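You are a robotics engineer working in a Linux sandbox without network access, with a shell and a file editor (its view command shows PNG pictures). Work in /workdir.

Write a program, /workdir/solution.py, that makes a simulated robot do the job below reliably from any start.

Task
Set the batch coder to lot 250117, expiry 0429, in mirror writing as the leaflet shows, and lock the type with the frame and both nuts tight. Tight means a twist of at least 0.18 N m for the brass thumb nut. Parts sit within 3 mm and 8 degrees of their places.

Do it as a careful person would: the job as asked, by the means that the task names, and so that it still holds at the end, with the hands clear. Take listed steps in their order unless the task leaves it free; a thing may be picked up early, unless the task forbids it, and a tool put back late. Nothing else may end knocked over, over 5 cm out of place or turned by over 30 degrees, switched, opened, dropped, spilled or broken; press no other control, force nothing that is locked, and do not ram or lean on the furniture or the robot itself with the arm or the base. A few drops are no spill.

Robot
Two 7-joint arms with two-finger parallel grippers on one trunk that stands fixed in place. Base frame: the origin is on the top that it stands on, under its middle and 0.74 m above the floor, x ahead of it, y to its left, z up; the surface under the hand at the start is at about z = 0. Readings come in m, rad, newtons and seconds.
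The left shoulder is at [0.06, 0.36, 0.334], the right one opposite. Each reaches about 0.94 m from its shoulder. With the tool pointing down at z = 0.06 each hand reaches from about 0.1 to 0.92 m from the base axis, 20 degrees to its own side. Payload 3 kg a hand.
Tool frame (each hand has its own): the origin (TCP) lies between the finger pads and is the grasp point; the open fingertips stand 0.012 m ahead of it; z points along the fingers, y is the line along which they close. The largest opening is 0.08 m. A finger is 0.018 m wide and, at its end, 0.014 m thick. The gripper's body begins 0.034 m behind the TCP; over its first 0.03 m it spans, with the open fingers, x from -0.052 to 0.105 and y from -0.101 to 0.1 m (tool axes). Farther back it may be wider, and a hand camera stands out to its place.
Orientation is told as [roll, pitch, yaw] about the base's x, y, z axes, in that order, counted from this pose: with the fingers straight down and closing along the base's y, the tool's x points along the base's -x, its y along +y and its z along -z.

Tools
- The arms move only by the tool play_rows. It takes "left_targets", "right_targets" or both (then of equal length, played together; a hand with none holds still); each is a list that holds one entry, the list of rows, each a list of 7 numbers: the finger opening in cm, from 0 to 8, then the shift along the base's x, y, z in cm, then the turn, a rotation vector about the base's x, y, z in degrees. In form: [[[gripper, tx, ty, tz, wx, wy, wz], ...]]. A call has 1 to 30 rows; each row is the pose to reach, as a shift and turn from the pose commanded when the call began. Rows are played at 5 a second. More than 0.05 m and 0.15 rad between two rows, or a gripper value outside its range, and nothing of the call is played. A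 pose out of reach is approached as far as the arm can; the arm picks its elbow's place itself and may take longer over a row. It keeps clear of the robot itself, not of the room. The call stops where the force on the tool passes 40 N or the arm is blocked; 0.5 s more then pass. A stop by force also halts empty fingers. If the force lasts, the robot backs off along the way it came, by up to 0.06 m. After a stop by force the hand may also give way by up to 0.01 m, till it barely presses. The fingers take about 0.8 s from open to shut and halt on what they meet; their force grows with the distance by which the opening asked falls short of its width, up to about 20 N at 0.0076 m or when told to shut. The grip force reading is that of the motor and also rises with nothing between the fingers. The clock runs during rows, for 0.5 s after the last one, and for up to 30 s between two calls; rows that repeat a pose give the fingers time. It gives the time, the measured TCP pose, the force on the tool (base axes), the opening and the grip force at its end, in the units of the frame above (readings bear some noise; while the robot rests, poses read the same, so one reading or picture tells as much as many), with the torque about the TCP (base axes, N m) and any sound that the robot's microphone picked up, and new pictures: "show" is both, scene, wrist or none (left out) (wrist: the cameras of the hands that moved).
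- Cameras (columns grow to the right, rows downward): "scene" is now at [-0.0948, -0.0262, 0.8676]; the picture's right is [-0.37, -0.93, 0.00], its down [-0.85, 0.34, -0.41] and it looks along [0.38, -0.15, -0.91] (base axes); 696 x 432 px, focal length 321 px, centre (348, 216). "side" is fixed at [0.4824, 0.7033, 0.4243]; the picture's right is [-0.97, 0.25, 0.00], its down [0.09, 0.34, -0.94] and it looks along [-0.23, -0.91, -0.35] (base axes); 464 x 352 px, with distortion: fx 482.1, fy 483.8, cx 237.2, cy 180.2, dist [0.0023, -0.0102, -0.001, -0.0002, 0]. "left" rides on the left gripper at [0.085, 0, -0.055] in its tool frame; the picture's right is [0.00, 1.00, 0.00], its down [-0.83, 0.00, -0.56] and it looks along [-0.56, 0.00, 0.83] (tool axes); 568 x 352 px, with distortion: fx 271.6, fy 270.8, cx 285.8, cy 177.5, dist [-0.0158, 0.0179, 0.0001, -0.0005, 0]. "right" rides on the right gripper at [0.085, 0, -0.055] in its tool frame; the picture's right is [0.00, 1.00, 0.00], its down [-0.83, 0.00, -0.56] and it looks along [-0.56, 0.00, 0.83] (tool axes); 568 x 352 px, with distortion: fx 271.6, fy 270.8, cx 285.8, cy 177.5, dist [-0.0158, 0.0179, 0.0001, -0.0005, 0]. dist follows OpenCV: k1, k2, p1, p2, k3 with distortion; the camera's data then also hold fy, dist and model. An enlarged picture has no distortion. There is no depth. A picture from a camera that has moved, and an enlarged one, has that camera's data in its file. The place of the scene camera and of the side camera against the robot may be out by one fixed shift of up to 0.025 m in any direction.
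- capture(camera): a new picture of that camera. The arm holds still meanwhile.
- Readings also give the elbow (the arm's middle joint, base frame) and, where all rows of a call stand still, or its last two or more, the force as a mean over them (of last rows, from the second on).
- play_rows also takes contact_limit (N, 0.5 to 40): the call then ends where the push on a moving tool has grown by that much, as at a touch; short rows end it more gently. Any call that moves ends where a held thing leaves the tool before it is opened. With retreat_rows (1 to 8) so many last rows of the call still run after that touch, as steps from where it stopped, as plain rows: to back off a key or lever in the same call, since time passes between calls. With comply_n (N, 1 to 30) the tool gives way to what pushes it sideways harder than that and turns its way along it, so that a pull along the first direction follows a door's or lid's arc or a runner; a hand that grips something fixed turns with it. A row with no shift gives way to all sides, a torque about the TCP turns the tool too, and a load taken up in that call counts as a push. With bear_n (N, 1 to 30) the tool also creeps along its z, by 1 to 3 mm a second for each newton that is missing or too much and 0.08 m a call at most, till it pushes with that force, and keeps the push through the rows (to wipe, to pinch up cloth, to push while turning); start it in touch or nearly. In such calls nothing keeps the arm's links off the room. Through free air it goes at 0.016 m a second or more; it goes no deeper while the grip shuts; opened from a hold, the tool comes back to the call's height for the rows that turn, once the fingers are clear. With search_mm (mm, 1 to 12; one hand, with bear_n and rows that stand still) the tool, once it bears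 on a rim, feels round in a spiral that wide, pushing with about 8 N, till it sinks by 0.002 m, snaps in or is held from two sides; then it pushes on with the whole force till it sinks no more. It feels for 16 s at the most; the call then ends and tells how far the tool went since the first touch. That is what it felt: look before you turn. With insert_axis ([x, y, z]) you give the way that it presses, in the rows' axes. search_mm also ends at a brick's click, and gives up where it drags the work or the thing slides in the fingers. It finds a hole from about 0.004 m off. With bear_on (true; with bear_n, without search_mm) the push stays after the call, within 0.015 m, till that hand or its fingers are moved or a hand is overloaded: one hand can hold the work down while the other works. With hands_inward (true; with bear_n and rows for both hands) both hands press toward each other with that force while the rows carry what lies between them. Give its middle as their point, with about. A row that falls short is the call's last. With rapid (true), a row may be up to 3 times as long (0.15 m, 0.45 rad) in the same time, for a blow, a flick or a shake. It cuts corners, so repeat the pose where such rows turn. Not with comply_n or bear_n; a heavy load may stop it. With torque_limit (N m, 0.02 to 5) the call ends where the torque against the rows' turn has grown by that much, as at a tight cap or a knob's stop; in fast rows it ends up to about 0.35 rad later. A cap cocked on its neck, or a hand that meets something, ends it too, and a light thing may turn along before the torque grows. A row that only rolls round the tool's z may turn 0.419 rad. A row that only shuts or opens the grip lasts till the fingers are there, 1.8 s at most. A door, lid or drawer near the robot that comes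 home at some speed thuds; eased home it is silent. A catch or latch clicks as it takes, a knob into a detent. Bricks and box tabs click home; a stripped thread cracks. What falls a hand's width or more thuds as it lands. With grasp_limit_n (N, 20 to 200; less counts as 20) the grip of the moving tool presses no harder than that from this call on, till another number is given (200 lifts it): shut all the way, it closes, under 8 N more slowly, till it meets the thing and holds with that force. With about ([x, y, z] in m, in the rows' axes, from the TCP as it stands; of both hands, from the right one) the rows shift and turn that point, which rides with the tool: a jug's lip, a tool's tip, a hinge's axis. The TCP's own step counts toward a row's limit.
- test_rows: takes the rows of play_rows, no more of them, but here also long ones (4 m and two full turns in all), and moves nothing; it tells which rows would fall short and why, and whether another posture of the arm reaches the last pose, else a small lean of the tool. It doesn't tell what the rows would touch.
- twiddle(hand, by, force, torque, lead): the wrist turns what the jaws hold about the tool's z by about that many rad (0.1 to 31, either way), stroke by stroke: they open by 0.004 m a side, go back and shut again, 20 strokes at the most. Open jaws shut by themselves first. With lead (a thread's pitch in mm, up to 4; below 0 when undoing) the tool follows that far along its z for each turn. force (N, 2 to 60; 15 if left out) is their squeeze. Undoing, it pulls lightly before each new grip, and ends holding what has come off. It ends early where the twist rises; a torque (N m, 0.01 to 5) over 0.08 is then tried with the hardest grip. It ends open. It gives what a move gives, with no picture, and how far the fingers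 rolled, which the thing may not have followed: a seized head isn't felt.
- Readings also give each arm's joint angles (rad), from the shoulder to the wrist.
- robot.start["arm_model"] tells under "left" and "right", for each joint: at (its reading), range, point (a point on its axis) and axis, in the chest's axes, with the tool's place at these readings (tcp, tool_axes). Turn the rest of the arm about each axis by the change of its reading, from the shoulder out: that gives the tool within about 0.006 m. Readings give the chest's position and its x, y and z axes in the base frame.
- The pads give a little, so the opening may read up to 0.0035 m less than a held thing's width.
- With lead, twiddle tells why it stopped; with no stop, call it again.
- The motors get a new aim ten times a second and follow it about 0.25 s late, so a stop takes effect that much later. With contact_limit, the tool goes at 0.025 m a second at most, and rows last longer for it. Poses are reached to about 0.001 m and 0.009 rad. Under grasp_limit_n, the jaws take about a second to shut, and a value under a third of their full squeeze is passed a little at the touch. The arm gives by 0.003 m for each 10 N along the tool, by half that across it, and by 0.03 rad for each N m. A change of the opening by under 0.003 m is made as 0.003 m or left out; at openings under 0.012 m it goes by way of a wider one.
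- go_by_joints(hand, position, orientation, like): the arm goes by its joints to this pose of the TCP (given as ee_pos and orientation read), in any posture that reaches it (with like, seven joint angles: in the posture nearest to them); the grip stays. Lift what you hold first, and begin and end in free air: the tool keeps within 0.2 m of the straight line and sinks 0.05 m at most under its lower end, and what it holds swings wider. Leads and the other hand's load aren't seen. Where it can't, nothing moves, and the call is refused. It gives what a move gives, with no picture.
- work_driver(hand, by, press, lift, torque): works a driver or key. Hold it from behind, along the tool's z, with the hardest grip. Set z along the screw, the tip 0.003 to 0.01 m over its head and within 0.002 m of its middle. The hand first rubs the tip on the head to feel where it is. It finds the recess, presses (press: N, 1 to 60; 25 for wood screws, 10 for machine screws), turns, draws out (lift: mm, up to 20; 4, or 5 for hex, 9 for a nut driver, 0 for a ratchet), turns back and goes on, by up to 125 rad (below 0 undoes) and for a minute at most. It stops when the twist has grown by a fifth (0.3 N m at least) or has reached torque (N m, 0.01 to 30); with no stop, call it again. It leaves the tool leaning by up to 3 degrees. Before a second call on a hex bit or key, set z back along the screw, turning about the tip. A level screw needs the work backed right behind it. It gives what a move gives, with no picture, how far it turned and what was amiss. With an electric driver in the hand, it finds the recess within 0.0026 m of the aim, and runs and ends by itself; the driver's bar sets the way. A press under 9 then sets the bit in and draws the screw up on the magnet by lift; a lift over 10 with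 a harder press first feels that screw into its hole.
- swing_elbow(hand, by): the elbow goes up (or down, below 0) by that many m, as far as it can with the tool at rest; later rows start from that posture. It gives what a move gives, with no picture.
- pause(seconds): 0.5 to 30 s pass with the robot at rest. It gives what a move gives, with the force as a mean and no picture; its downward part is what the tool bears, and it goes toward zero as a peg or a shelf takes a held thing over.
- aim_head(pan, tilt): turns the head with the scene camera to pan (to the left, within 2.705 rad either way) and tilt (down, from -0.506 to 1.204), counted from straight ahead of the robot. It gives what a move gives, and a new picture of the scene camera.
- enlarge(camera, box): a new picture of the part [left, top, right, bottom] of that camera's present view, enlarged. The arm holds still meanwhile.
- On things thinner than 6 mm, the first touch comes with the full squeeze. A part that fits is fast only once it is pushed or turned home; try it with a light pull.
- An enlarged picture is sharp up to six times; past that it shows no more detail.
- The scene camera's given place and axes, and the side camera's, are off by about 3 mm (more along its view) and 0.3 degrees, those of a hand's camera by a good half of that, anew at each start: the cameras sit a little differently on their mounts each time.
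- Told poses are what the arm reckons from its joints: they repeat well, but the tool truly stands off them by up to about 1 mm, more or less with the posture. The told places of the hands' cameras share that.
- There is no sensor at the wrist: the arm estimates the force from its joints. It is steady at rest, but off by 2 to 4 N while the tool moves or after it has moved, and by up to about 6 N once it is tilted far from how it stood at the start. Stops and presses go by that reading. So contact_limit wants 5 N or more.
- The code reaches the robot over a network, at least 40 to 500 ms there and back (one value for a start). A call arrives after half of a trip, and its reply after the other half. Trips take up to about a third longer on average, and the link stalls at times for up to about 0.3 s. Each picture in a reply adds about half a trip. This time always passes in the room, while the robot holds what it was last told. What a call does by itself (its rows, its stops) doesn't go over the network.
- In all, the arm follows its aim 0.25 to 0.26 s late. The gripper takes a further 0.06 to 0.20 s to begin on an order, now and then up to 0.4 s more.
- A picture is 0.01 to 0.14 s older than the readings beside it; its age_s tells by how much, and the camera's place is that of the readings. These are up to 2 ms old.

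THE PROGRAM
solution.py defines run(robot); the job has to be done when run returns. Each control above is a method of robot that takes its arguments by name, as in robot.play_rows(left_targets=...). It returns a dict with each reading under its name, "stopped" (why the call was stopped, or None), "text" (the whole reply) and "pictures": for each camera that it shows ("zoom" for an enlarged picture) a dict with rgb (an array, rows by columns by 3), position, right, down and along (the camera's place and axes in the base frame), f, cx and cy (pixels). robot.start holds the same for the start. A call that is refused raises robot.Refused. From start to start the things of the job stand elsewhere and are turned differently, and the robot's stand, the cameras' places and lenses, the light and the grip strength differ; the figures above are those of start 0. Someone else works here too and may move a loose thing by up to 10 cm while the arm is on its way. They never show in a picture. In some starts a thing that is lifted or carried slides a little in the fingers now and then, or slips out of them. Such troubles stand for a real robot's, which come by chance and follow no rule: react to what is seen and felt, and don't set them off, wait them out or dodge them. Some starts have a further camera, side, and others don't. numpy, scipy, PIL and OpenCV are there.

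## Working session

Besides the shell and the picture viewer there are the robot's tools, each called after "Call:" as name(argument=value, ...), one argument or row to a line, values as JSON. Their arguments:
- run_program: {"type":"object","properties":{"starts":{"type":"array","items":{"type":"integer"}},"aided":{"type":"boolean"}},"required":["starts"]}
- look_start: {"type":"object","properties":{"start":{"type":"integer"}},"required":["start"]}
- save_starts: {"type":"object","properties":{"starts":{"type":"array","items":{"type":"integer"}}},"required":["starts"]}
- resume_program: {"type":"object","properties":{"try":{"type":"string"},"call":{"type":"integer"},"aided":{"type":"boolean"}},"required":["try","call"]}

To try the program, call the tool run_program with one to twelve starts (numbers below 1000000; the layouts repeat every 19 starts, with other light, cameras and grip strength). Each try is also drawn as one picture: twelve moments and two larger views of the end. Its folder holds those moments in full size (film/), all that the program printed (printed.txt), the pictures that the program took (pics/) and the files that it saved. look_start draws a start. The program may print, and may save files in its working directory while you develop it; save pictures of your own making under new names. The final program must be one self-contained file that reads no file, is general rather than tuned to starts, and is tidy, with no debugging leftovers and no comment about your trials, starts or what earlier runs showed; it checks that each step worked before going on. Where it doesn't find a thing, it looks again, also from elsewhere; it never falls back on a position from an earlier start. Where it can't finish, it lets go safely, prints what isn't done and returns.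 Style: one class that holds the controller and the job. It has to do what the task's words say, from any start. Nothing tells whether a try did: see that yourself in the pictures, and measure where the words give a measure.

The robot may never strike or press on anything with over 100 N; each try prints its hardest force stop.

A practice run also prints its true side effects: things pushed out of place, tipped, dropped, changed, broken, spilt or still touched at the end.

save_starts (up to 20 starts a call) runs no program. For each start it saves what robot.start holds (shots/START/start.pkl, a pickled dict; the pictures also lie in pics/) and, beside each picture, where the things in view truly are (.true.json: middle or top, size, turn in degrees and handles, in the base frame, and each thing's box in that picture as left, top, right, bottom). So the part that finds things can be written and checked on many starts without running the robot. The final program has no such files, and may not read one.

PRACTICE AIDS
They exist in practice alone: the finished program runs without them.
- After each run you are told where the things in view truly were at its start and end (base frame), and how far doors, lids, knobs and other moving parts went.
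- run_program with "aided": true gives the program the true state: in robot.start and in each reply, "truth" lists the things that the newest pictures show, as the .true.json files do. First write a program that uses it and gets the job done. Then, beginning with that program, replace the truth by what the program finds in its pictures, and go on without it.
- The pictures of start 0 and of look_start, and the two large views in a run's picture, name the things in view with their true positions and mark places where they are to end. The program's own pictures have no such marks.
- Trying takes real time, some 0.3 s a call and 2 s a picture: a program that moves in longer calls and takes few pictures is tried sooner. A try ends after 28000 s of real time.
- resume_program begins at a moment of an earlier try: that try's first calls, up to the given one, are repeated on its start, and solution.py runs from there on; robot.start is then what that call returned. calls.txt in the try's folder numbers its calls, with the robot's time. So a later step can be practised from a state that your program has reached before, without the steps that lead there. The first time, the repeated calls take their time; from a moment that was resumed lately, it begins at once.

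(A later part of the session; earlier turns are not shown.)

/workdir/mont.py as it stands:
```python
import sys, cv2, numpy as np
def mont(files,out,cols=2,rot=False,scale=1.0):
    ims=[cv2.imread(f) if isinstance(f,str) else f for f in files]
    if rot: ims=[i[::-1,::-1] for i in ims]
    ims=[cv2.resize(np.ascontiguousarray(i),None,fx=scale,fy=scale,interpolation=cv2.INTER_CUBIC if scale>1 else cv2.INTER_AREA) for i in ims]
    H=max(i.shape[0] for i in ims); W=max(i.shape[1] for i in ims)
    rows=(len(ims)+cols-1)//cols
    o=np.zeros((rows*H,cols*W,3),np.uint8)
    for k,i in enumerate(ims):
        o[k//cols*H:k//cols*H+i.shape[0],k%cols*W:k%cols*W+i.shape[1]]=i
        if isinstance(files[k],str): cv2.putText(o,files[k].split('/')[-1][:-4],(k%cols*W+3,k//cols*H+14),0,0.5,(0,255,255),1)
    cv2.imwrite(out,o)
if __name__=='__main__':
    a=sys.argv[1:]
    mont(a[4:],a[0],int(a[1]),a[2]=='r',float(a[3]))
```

Call:
run_program(
  starts=[383,384,387,391,392,394,398,381,385,386],
)

```text
start 383: the program ran to its end; ended at 815 s after 516 calls; force stops 0; side effects: none; picture: runs/051_start383/film.png
truly, at the start (base frame, m): blue type holder middle [0.32, -0.07, 0.029], turned -90.0 degrees; figure zero type middle [0.492, 0.163, 0.021], turned 177.0 degrees; figure zero type middle [0.395, 0.137, 0.021], turned 99.0 degrees; figure one type middle [0.341, 0.085, 0.021], turned 25.0 degrees; figure one type middle [0.122, 0.054, 0.013], turned -125.0 degrees; figure two type middle [0.206, 0.203, 0.021], turned -109.0 degrees; figure two type middle [0.233, 0.247, 0.021], turned 178.0 degrees; figure four type middle [0.4, -0.233, 0.021], turned 128.0 degrees; figure five type middle [0.398, -0.343, 0.021], turned 72.0 degrees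; figure seven type middle [0.211, -0.072, 0.021], turned 107.0 degrees; figure nine type middle [0.247, -0.14, 0.021], turned -82.0 degrees; locking frame middle [0.435, -0.07, 0.019], turned -90.0 degrees; brass thumb nut middle [0.496, 0.082, 0.014], turned -84.0 degrees; brass thumb nut middle [0.497, -0.069, 0.014], turned -106.0 degrees; coder leaflet middle [0.625, -0.07, 0.133], turned -90.0 degrees; figure three type middle [0.345, -0.239, 0.021], turned -88.0 degrees
truly, at the end (base frame, m): blue type holder middle [0.318, -0.07, 0.029], turned -91.0 degrees; figure zero type middle [0.333, -0.079, 0.037], turned 89.0 degrees; figure zero type middle [0.301, -0.095, 0.037], turned 90.0 degrees; figure one type middle [0.334, -0.045, 0.037], turned -91.0 degrees; figure one type middle [0.334, -0.061, 0.037], turned -91.0 degrees; figure two type middle [0.302, -0.062, 0.037], turned -91.0 degrees; figure two type middle [0.333, -0.112, 0.037], turned -90.0 degrees; figure four type middle [0.302, -0.079, 0.037], turned -91.0 degrees; figure five type middle [0.333, -0.095, 0.037], turned -90.0 degrees; figure seven type middle [0.334, -0.028, 0.037], turned -90.0 degrees; figure nine type middle [0.302, -0.045, 0.037], turned -90.0 degrees; locking frame middle [0.318, -0.07, 0.035], turned -91.0 degrees; brass thumb nut middle [0.318, -0.001, 0.043], turned -141.0 degrees; brass thumb nut middle [0.317, -0.139, 0.043], turned 124.0 degrees
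The coder is set and locked.

start 384: the program ran to its end; ended at 786 s after 614 calls; force stops 0; side effects: none; picture: runs/051_start384/film.png
truly, at the start (base frame, m): blue type holder middle [0.316, 0.001, 0.029], turned -91.0 degrees; figure zero type middle [0.402, 0.258, 0.021], turned -48.0 degrees; figure zero type middle [0.435, 0.119, 0.021], turned -104.0 degrees; figure one type middle [0.479, 0.148, 0.021], turned -175.0 degrees; figure one type middle [0.203, 0.152, 0.021], turned 1.0 degrees; figure two type middle [0.211, 0.295, 0.021], turned 74.0 degrees; figure two type middle [0.23, 0.245, 0.021], turned -42.0 degrees; figure four type middle [0.491, -0.005, 0.021], turned 64.0 degrees; figure five type middle [0.388, -0.313, 0.021], turned -90.0 degrees; figure seven type middle [0.234, -0.32, 0.021], turned 136.0 degrees; figure nine type middle [0.236, -0.04, 0.021], turned 23.0 degrees; locking frame middle [0.431, 0.0, 0.019], turned -91.0 degrees; brass thumb nut middle [0.481, 0.19, 0.014], turned 73.0 degrees; brass thumb nut middle [0.429, -0.198, 0.014], turned 164.0 degrees; coder leaflet middle [0.621, -0.018, 0.133], turned -89.0 degrees; figure three type middle [0.338, -0.168, 0.021], turned -89.0 degrees
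truly, at the end (base frame, m): blue type holder middle [0.316, 0.002, 0.029], turned -91.0 degrees; figure zero type middle [0.332, -0.007, 0.037], turned -91.0 degrees; figure zero type middle [0.299, -0.024, 0.037], turned -91.0 degrees; figure one type middle [0.332, 0.027, 0.037], turned -91.0 degrees; figure one type middle [0.332, 0.01, 0.037], turned -91.0 degrees; figure two type middle [0.3, 0.01, 0.037], turned -91.0 degrees; figure two type middle [0.331, -0.041, 0.037], turned -91.0 degrees; figure four type middle [0.299, -0.006, 0.037], turned -91.0 degrees; figure five type middle [0.331, -0.024, 0.037], turned -91.0 degrees; figure seven type middle [0.332, 0.044, 0.037], turned -90.0 degrees; figure nine type middle [0.3, 0.028, 0.037], turned -91.0 degrees; locking frame middle [0.316, 0.002, 0.035], turned -91.0 degrees; brass thumb nut middle [0.317, 0.071, 0.043], turned 30.0 degrees; brass thumb nut middle [0.315, -0.067, 0.043], turned -132.0 degrees
Trouble with type 5, a 1: it slipped out of the fingers
Trouble with type 6, a 7: it slipped out of the fingers
The coder is set and locked.

start 387: the program ran to its end; ended at 797 s after 581 calls; force stops 0; side effects: none; picture: runs/051_start387/film.png
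truly, at the start (base frame, m): blue type holder middle [0.31, 0.072, 0.029], turned -90.0 degrees; figure zero type middle [0.418, 0.312, 0.021], turned -148.0 degrees; figure zero type middle [0.384, 0.265, 0.021], turned -161.0 degrees; figure one type middle [0.476, 0.08, 0.021], turned 161.0 degrees; figure one type middle [0.223, 0.156, 0.021], turned 107.0 degrees; figure two type middle [0.211, 0.325, 0.021], turned 110.0 degrees; figure two type middle [0.202, 0.242, 0.021], turned -62.0 degrees; figure four type middle [0.395, -0.13, 0.021], turned -161.0 degrees; figure five type middle [0.477, -0.178, 0.021], turned 8.0 degrees; figure seven type middle [0.205, -0.247, 0.021], turned -80.0 degrees; figure nine type middle [0.203, -0.001, 0.021], turned 110.0 degrees; locking frame middle [0.425, 0.073, 0.019], turned -90.0 degrees; brass thumb nut middle [0.443, 0.244, 0.014], turned 158.0 degrees; brass thumb nut middle [0.421, -0.052, 0.014], turned -103.0 degrees; coder leaflet middle [0.616, 0.079, 0.133], turned -89.0 degrees; figure three type middle [0.336, -0.097, 0.021], turned -88.0 degrees
truly, at the end (base frame, m): blue type holder middle [0.309, 0.072, 0.029], turned -91.0 degrees; figure zero type middle [0.325, 0.063, 0.037], turned 89.0 degrees; figure zero type middle [0.293, 0.047, 0.037], turned 89.0 degrees; figure one type middle [0.325, 0.097, 0.037], turned -91.0 degrees; figure one type middle [0.325, 0.08, 0.037], turned -91.0 degrees; figure two type middle [0.293, 0.081, 0.037], turned -91.0 degrees; figure two type middle [0.325, 0.029, 0.037], turned -91.0 degrees; figure four type middle [0.293, 0.064, 0.037], turned -91.0 degrees; figure five type middle [0.325, 0.046, 0.037], turned -91.0 degrees; figure seven type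 middle [0.326, 0.114, 0.037], turned -91.0 degrees; figure nine type middle [0.293, 0.097, 0.037], turned -91.0 degrees; locking frame middle [0.309, 0.072, 0.035], turned -91.0 degrees; brass thumb nut middle [0.31, 0.141, 0.043], turned 83.0 degrees; brass thumb nut middle [0.308, 0.003, 0.043], turned -126.0 degrees
The coder is set and locked.

start 391: the program ran to its end; ended at 985 s after 599 calls; force stops 0; side effects: none; picture: runs/051_start391/film.png
truly, at the start (base frame, m): blue type holder middle [0.32, -0.02, 0.029], turned -90.0 degrees; figure zero type middle [0.42, 0.218, 0.021], turned -40.0 degrees; figure zero type middle [0.49, 0.191, 0.021], turned -86.0 degrees; figure one type middle [0.394, 0.151, 0.021], turned 78.0 degrees; figure one type middle [0.21, 0.023, 0.021], turned -27.0 degrees; figure two type middle [0.21, 0.147, 0.021], turned -33.0 degrees; figure two type middle [0.219, 0.22, 0.021], turned 157.0 degrees; figure four type middle [0.496, 0.033, 0.021], turned -136.0 degrees; figure five type middle [0.409, -0.301, 0.021], turned 173.0 degrees; figure seven type middle [0.214, -0.063, 0.021], turned -170.0 degrees; figure nine type middle [0.25, -0.067, 0.021], turned 53.0 degrees; locking frame middle [0.435, -0.02, 0.019], turned -90.0 degrees; brass thumb nut middle [0.413, 0.105, 0.014], turned -128.0 degrees; brass thumb nut middle [0.494, -0.041, 0.014], turned 80.0 degrees; coder leaflet middle [0.625, -0.02, 0.133], turned -90.0 degrees; coder work board middle [0.35, -0.02, 0.008], turned -90.0 degrees
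truly, at the end (base frame, m): blue type holder middle [0.318, -0.02, 0.029], turned -91.0 degrees; figure zero type middle [0.302, -0.045, 0.037], turned -91.0 degrees; figure zero type middle [0.334, -0.029, 0.037], turned -91.0 degrees; figure one type middle [0.334, 0.005, 0.037], turned -91.0 degrees; figure one type middle [0.334, -0.012, 0.037], turned -91.0 degrees; figure two type middle [0.302, -0.011, 0.037], turned -91.0 degrees; figure two type middle [0.333, -0.063, 0.037], turned -91.0 degrees; figure four type middle [0.302, -0.028, 0.037], turned -91.0 degrees; figure five type middle [0.334, -0.046, 0.037], turned -91.0 degrees; figure seven type middle [0.335, 0.022, 0.037], turned -91.0 degrees; figure nine type middle [0.303, 0.006, 0.037], turned -91.0 degrees; locking frame middle [0.318, -0.019, 0.035], turned -91.0 degrees; brass thumb nut middle [0.319, 0.049, 0.043], turned -169.0 degrees; brass thumb nut middle [0.316, -0.089, 0.043], turned -35.0 degrees
Trouble with type 3, a 0: it has slid in the fingers, which would meet its neighbours
The coder is set and locked.

start 392: the program ran to its end; ended at 828 s after 560 calls; force stops 0; side effects: none; picture: runs/051_start392/film.png
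truly, at the start (base frame, m): blue type holder middle [0.308, 0.028, 0.029], turned -85.0 degrees; figure zero type middle [0.433, 0.276, 0.021], turned 128.0 degrees; figure zero type middle [0.421, -0.13, 0.021], turned 147.0 degrees; figure one type middle [0.448, 0.195, 0.021], turned 54.0 degrees; figure one type middle [0.241, 0.155, 0.021], turned 5.0 degrees; figure two type middle [0.202, 0.192, 0.021], turned 32.0 degrees; figure two type middle [0.205, -0.14, 0.021], turned 85.0 degrees; figure four type middle [0.45, -0.24, 0.021], turned 94.0 degrees; figure five type middle [0.487, -0.272, 0.021], turned 154.0 degrees; figure seven type middle [0.224, -0.228, 0.021], turned -28.0 degrees; figure nine type middle [0.268, -0.328, 0.021], turned -107.0 degrees; locking frame middle [0.435, -0.02, 0.019], turned -90.0 degrees; brass thumb nut middle [0.4, 0.133, 0.014], turned -76.0 degrees; brass thumb nut middle [0.486, -0.135, 0.014], turned 155.0 degrees; coder leaflet middle [0.62, -0.011, 0.133], turned -91.0 degrees; figure three type middle [0.345, -0.189, 0.021], turned -88.0 degrees
truly, at the end (base frame, m): blue type holder middle [0.308, 0.028, 0.029], turned -85.0 degrees; figure zero type middle [0.324, 0.02, 0.038], turned 95.0 degrees; figure zero type middle [0.294, 0.001, 0.037], turned 95.0 degrees; figure one type middle [0.323, 0.037, 0.038], turned -85.0 degrees; figure one type middle [0.321, 0.054, 0.038], turned -85.0 degrees; figure two type middle [0.327, -0.014, 0.037], turned -85.0 degrees; figure two type middle [0.291, 0.035, 0.038], turned -85.0 degrees; figure four type middle [0.293, 0.017, 0.038], turned -85.0 degrees; figure five type middle [0.326, 0.003, 0.037], turned -85.0 degrees; figure seven type middle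 [0.32, 0.071, 0.038], turned -85.0 degrees; figure nine type middle [0.29, 0.051, 0.038], turned -84.0 degrees; locking frame middle [0.308, 0.027, 0.036], turned -85.0 degrees; brass thumb nut middle [0.314, -0.041, 0.044], turned -8.0 degrees; brass thumb nut middle [0.302, 0.096, 0.044], turned -80.0 degrees
Trouble with nut 2: stopped in row 13 (right hand): the held thing left the tool; the commanded pose is now the measured one
The coder is set and locked.

start 394: the program ran to its end; ended at 906 s after 610 calls; force stops 0; side effects: none; picture: runs/051_start394/film.png
truly, at the start (base frame, m): blue type holder middle [0.32, -0.02, 0.029], turned -90.0 degrees; figure zero type middle [0.429, 0.201, 0.021], turned 47.0 degrees; figure zero type middle [0.484, 0.147, 0.021], turned 131.0 degrees; figure one type middle [0.345, 0.149, 0.021], turned -85.0 degrees; figure one type middle [0.206, 0.298, 0.021], turned 27.0 degrees; figure two type middle [0.28, 0.222, 0.021], turned 77.0 degrees; figure two type middle [0.283, 0.293, 0.021], turned 147.0 degrees; figure four type middle [0.483, -0.168, 0.021], turned -113.0 degrees; figure five type middle [0.418, -0.306, 0.021], turned 99.0 degrees; figure seven type middle [0.274, -0.295, 0.021], turned 87.0 degrees; figure nine type middle [0.246, -0.136, 0.021], turned 115.0 degrees; locking frame middle [0.435, -0.02, 0.019], turned -90.0 degrees; brass thumb nut middle [0.396, 0.15, 0.014], turned -90.0 degrees; brass thumb nut middle [0.407, -0.141, 0.014], turned -170.0 degrees; coder leaflet middle [0.625, -0.02, 0.133], turned -90.0 degrees; figure three type middle [0.345, -0.189, 0.021], turned -88.0 degrees
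truly, at the end (base frame, m): blue type holder middle [0.32, -0.02, 0.029], turned -90.0 degrees; figure zero type middle [0.335, -0.029, 0.037], turned -91.0 degrees; figure zero type middle [0.303, -0.046, 0.037], turned 90.0 degrees; figure one type middle [0.335, 0.005, 0.037], turned -90.0 degrees; figure one type middle [0.335, -0.012, 0.037], turned -90.0 degrees; figure two type middle [0.303, -0.012, 0.037], turned -90.0 degrees; figure two type middle [0.335, -0.063, 0.037], turned -90.0 degrees; figure four type middle [0.303, -0.029, 0.037], turned -91.0 degrees; figure five type middle [0.335, -0.046, 0.037], turned -90.0 degrees; figure seven type middle [0.336, 0.022, 0.037], turned -91.0 degrees; figure nine type middle [0.303, 0.005, 0.037], turned -90.0 degrees; locking frame middle [0.319, -0.021, 0.035], turned -91.0 degrees; brass thumb nut middle [0.32, 0.049, 0.043], turned -124.0 degrees; brass thumb nut middle [0.319, -0.089, 0.043], turned 85.0 degrees
Trouble with type 1, a 2: it slipped out of the fingers
The coder is set and locked.

start 398: the program ran to its end; ended at 760 s after 547 calls; force stops 0; side effects: none; picture: runs/051_start398/film.png
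truly, at the start (base frame, m): blue type holder middle [0.311, -0.059, 0.029], turned -92.0 degrees; figure zero type middle [0.371, 0.318, 0.021], turned 68.0 degrees; figure zero type middle [0.45, 0.11, 0.021], turned -180.0 degrees; figure one type middle [0.4, 0.104, 0.021], turned -160.0 degrees; figure one type middle [0.297, 0.2, 0.021], turned -138.0 degrees; figure two type middle [0.244, -0.095, 0.021], turned -153.0 degrees; figure two type middle [0.203, -0.094, 0.021], turned 90.0 degrees; figure four type middle [0.464, -0.194, 0.021], turned 176.0 degrees; figure five type middle [0.393, -0.318, 0.021], turned 127.0 degrees; figure seven type middle [0.225, -0.187, 0.021], turned 1.0 degrees; figure nine type middle [0.26, -0.315, 0.021], turned -21.0 degrees; locking frame middle [0.434, -0.011, 0.019], turned -91.0 degrees; brass thumb nut middle [0.363, 0.172, 0.014], turned -174.0 degrees; brass thumb nut middle [0.361, 0.101, 0.014], turned -165.0 degrees; coder leaflet middle [0.625, -0.02, 0.133], turned -90.0 degrees; coder work board middle [0.349, -0.009, 0.008], turned -91.0 degrees
truly, at the end (base frame, m): blue type holder middle [0.31, -0.059, 0.029], turned -92.0 degrees; figure zero type middle [0.294, -0.084, 0.038], turned 88.0 degrees; figure zero type middle [0.326, -0.068, 0.038], turned 88.0 degrees; figure one type middle [0.327, -0.034, 0.037], turned -92.0 degrees; figure one type middle [0.326, -0.051, 0.038], turned -92.0 degrees; figure two type middle [0.325, -0.102, 0.038], turned -92.0 degrees; figure two type middle [0.295, -0.05, 0.038], turned -92.0 degrees; figure four type middle [0.294, -0.067, 0.038], turned -92.0 degrees; figure five type middle [0.326, -0.085, 0.038], turned -92.0 degrees; figure seven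 type middle [0.328, -0.018, 0.037], turned -92.0 degrees; figure nine type middle [0.295, -0.033, 0.037], turned -91.0 degrees; locking frame middle [0.311, -0.059, 0.036], turned -92.0 degrees; brass thumb nut middle [0.308, -0.128, 0.044], turned 67.0 degrees; brass thumb nut middle [0.313, 0.01, 0.044], turned -93.0 degrees
Trouble with type 2, a 5: it slipped out of the fingers
The coder is set and locked.

start 381: the program ran to its end; ended at 1058 s after 825 calls; force stops 0; side effects: none; picture: runs/051_start381/film.png
truly, at the start (base frame, m): blue type holder middle [0.27, 0.08, 0.029], turned -90.0 degrees; figure zero type middle [0.351, 0.388, 0.021], turned 101.0 degrees; figure zero type middle [0.464, 0.103, 0.007], turned 5.0 degrees; figure one type middle [0.463, 0.235, 0.007], turned 177.0 degrees; figure one type middle [0.177, 0.357, 0.021], turned -26.0 degrees; figure two type middle [0.187, 0.18, 0.021], turned 87.0 degrees; figure two type middle [0.16, 0.13, 0.021], turned -82.0 degrees; figure four type middle [0.377, -0.045, 0.021], turned -72.0 degrees; figure five type middle [0.287, -0.269, 0.007], turned 41.0 degrees; figure seven type middle [0.183, 0.021, 0.021], turned -94.0 degrees; figure nine type middle [0.159, -0.07, 0.021], turned 113.0 degrees; locking frame middle [0.385, 0.08, 0.019], turned -90.0 degrees; brass thumb nut middle [0.359, 0.227, 0.014], turned 138.0 degrees; brass thumb nut middle [0.408, 0.193, 0.014], turned 86.0 degrees; coder leaflet middle [0.575, 0.08, 0.133], turned -90.0 degrees; coder work board middle [0.3, 0.08, 0.008], turned -90.0 degrees
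truly, at the end (base frame, m): blue type holder middle [0.27, 0.08, 0.029], turned -90.0 degrees; figure zero type middle [0.286, 0.071, 0.037], turned -90.0 degrees; figure zero type middle [0.254, 0.055, 0.037], turned 90.0 degrees; figure one type middle [0.286, 0.105, 0.037], turned -90.0 degrees; figure one type middle [0.286, 0.088, 0.037], turned -90.0 degrees; figure two type middle [0.254, 0.088, 0.037], turned -90.0 degrees; figure two type middle [0.286, 0.037, 0.037], turned -90.0 degrees; figure four type middle [0.254, 0.071, 0.037], turned -90.0 degrees; figure five type middle [0.286, 0.055, 0.037], turned -90.0 degrees; figure seven type middle [0.286, 0.122, 0.037], turned -90.0 degrees; figure nine type middle [0.254, 0.105, 0.037], turned -90.0 degrees; locking frame middle [0.27, 0.08, 0.035], turned -90.0 degrees; brass thumb nut middle [0.27, 0.149, 0.043], turned 107.0 degrees; brass thumb nut middle [0.269, 0.011, 0.043], turned -32.0 degrees
Trouble with type 5, a 1: it slipped out of the fingers
Trouble with type 10, a 9: no way is free
The coder is set and locked.

start 385: the program ran to its end; ended at 802 s after 543 calls; force stops 0; side effects: none; picture: runs/051_start385/film.png
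truly, at the start (base frame, m): blue type holder middle [0.317, -0.12, 0.029], turned -89.0 degrees; figure zero type middle [0.468, 0.107, 0.021], turned 162.0 degrees; figure zero type middle [0.428, 0.085, 0.021], turned 90.0 degrees; figure one type middle [0.327, 0.099, 0.021], turned -23.0 degrees; figure one type middle [0.234, -0.104, 0.021], turned -80.0 degrees; figure two type middle [0.227, -0.224, 0.021], turned 51.0 degrees; figure two type middle [0.195, 0.13, 0.021], turned 132.0 degrees; figure four type middle [0.4, -0.285, 0.021], turned -55.0 degrees; figure five type middle [0.466, -0.362, 0.021], turned -134.0 degrees; figure seven type middle [0.226, -0.167, 0.021], turned -67.0 degrees; figure nine type middle [0.225, -0.32, 0.021], turned -112.0 degrees; locking frame middle [0.432, -0.118, 0.019], turned -89.0 degrees; brass thumb nut middle [0.451, 0.001, 0.014], turned -142.0 degrees; brass thumb nut middle [0.385, 0.022, 0.014], turned -104.0 degrees; coder leaflet middle [0.62, -0.092, 0.133], turned -90.0 degrees; figure three type middle [0.345, -0.289, 0.021], turned -87.0 degrees
truly, at the end (base frame, m): blue type holder middle [0.316, -0.12, 0.029], turned -89.0 degrees; figure zero type middle [0.332, -0.129, 0.037], turned 91.0 degrees; figure zero type middle [0.3, -0.146, 0.037], turned 91.0 degrees; figure one type middle [0.332, -0.112, 0.037], turned -89.0 degrees; figure one type middle [0.332, -0.095, 0.037], turned -89.0 degrees; figure two type middle [0.3, -0.112, 0.037], turned -89.0 degrees; figure two type middle [0.333, -0.163, 0.037], turned -89.0 degrees; figure four type middle [0.3, -0.129, 0.037], turned -89.0 degrees; figure five type middle [0.332, -0.145, 0.037], turned -89.0 degrees; figure seven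 type middle [0.331, -0.078, 0.037], turned -89.0 degrees; figure nine type middle [0.3, -0.095, 0.037], turned -89.0 degrees; locking frame middle [0.316, -0.121, 0.035], turned -89.0 degrees; brass thumb nut middle [0.315, -0.051, 0.043], turned 17.0 degrees; brass thumb nut middle [0.317, -0.189, 0.043], turned -129.0 degrees
The coder is set and locked.

start 386: the program ran to its end; ended at 910 s after 689 calls; force stops 1, the hardest at 40 N; side effects: none; picture: runs/051_start386/film.png
truly, at the start (base frame, m): blue type holder middle [0.32, 0.08, 0.029], turned -90.0 degrees; figure zero type middle [0.41, 0.366, 0.021], turned -178.0 degrees; figure zero type middle [0.514, 0.067, 0.007], turned 129.0 degrees; figure one type middle [0.463, 0.189, 0.021], turned 112.0 degrees; figure one type middle [0.206, 0.278, 0.021], turned -77.0 degrees; figure two type middle [0.224, 0.376, 0.021], turned 43.0 degrees; figure two type middle [0.235, 0.091, 0.021], turned -142.0 degrees; figure four type middle [0.392, -0.045, 0.021], turned -148.0 degrees; figure five type middle [0.306, -0.245, 0.021], turned 2.0 degrees; figure seven type middle [0.219, -0.176, 0.021], turned 59.0 degrees; figure nine type middle [0.272, -0.037, 0.021], turned 125.0 degrees; locking frame middle [0.435, 0.08, 0.019], turned -90.0 degrees; brass thumb nut middle [0.497, 0.141, 0.014], turned 162.0 degrees; brass thumb nut middle [0.455, -0.134, 0.014], turned -40.0 degrees; coder leaflet middle [0.625, 0.08, 0.133], turned -90.0 degrees; figure three type middle [0.345, -0.089, 0.021], turned -88.0 degrees
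truly, at the end (base frame, m): blue type holder middle [0.319, 0.079, 0.029], turned -91.0 degrees; figure zero type middle [0.336, 0.071, 0.037], turned 89.0 degrees; figure zero type middle [0.303, 0.054, 0.037], turned -90.0 degrees; figure one type middle [0.336, 0.105, 0.037], turned -91.0 degrees; figure one type middle [0.336, 0.087, 0.037], turned -91.0 degrees; figure two type middle [0.335, 0.037, 0.037], turned -90.0 degrees; figure two type middle [0.304, 0.088, 0.037], turned -90.0 degrees; figure four type middle [0.303, 0.071, 0.037], turned -90.0 degrees; figure five type middle [0.335, 0.054, 0.037], turned -90.0 degrees; figure seven type middle [0.336, 0.122, 0.037], turned -91.0 degrees; figure nine type middle [0.304, 0.105, 0.037], turned -90.0 degrees; locking frame middle [0.319, 0.079, 0.035], turned -90.0 degrees; brass thumb nut middle [0.32, 0.148, 0.043], turned 127.0 degrees; brass thumb nut middle [0.319, 0.01, 0.043], turned 89.0 degrees
Trouble with nut 2: it slipped out of the fingers
The coder is set and locked.
```

```bash
cd /workdir && for s in 392 386; do ls runs/051_start$s/pics | grep zoom.png | sort -n | tail -62 | sed 's/_zoom.png//' | tr '\n' ' '; echo; done; grep -v "s play_rows$\|s enlarge$\|s test_rows$\|go_by_joints$" runs/051_start386/calls.txt | head; head -3 runs/051_start386/calls.txt; cat > /tmp/m.py <<'EOF'
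import sys,cv2; sys.path.insert(0,'/workdir')
from mont import mont
d='/workdir/runs/%s/pics/'%sys.argv[1]; ims=[]; w=int(sys.argv[3])
for n in sys.argv[4:]:
    im=cv2.imread(d+'%03d_zoom.png'%int(n)); im=cv2.resize(im,(w,int(w*.62))); cv2.putText(im,str(n),(4,16),0,.6,(0,255,255),2); ims.append(im)
mont(ims,'/workdir/v/m.png',int(sys.argv[2]))
EOF
python3 /tmp/m.py 051_start392 7 210 $(ls runs/051_start392/pics | grep zoom.png | sort -n | tail -49 | sed 's/_zoom.png//')
```

```text
344 347 348 358 372 377 378 388 391 396 399 403 406 409 413 416 419 423 427 431 435 439 443 448 452 456 466 469 470 480 483 488 491 495 498 501 504 515 518 523 526 529 532 537 540 543 548 550 553 556 559 564 568 572 576 580 584 588 592 597 601 608 
507 508 517 520 525 529 532 535 538 542 545 548 552 556 560 564 568 572 577 581 585 589 596 601 602 615 618 625 628 636 639 642 643 647 652 653 654 657 658 661 664 665 669 671 674 678 681 684 687 690 694 697 701 705 709 713 717 721 726 730 734 741 
1 0.1 s test_rows
2 2.9 s play_rows
3 3.0 s test_rows
```

View /workdir/v/m.png

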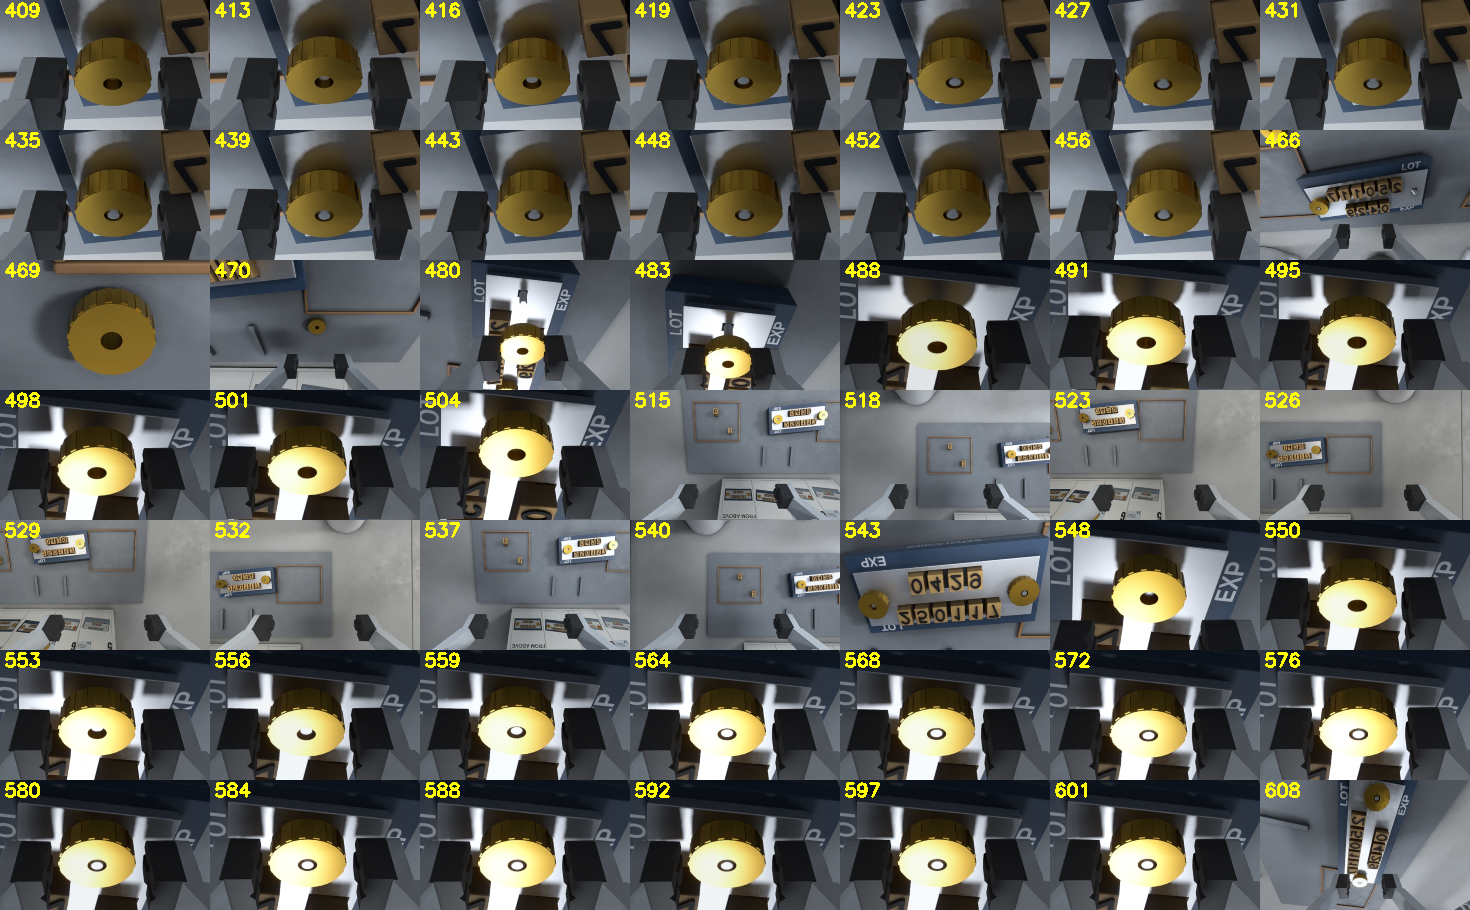

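```bash
cd /workdir && python3 /tmp/m.py 051_start386 6 250 596 601 602 615 618 625 628 636 639 642 643 647 652 653 654 657 658 661 664 665 669 671 674 678 681 684 687 730 734 741
```

```text
(no output)
```

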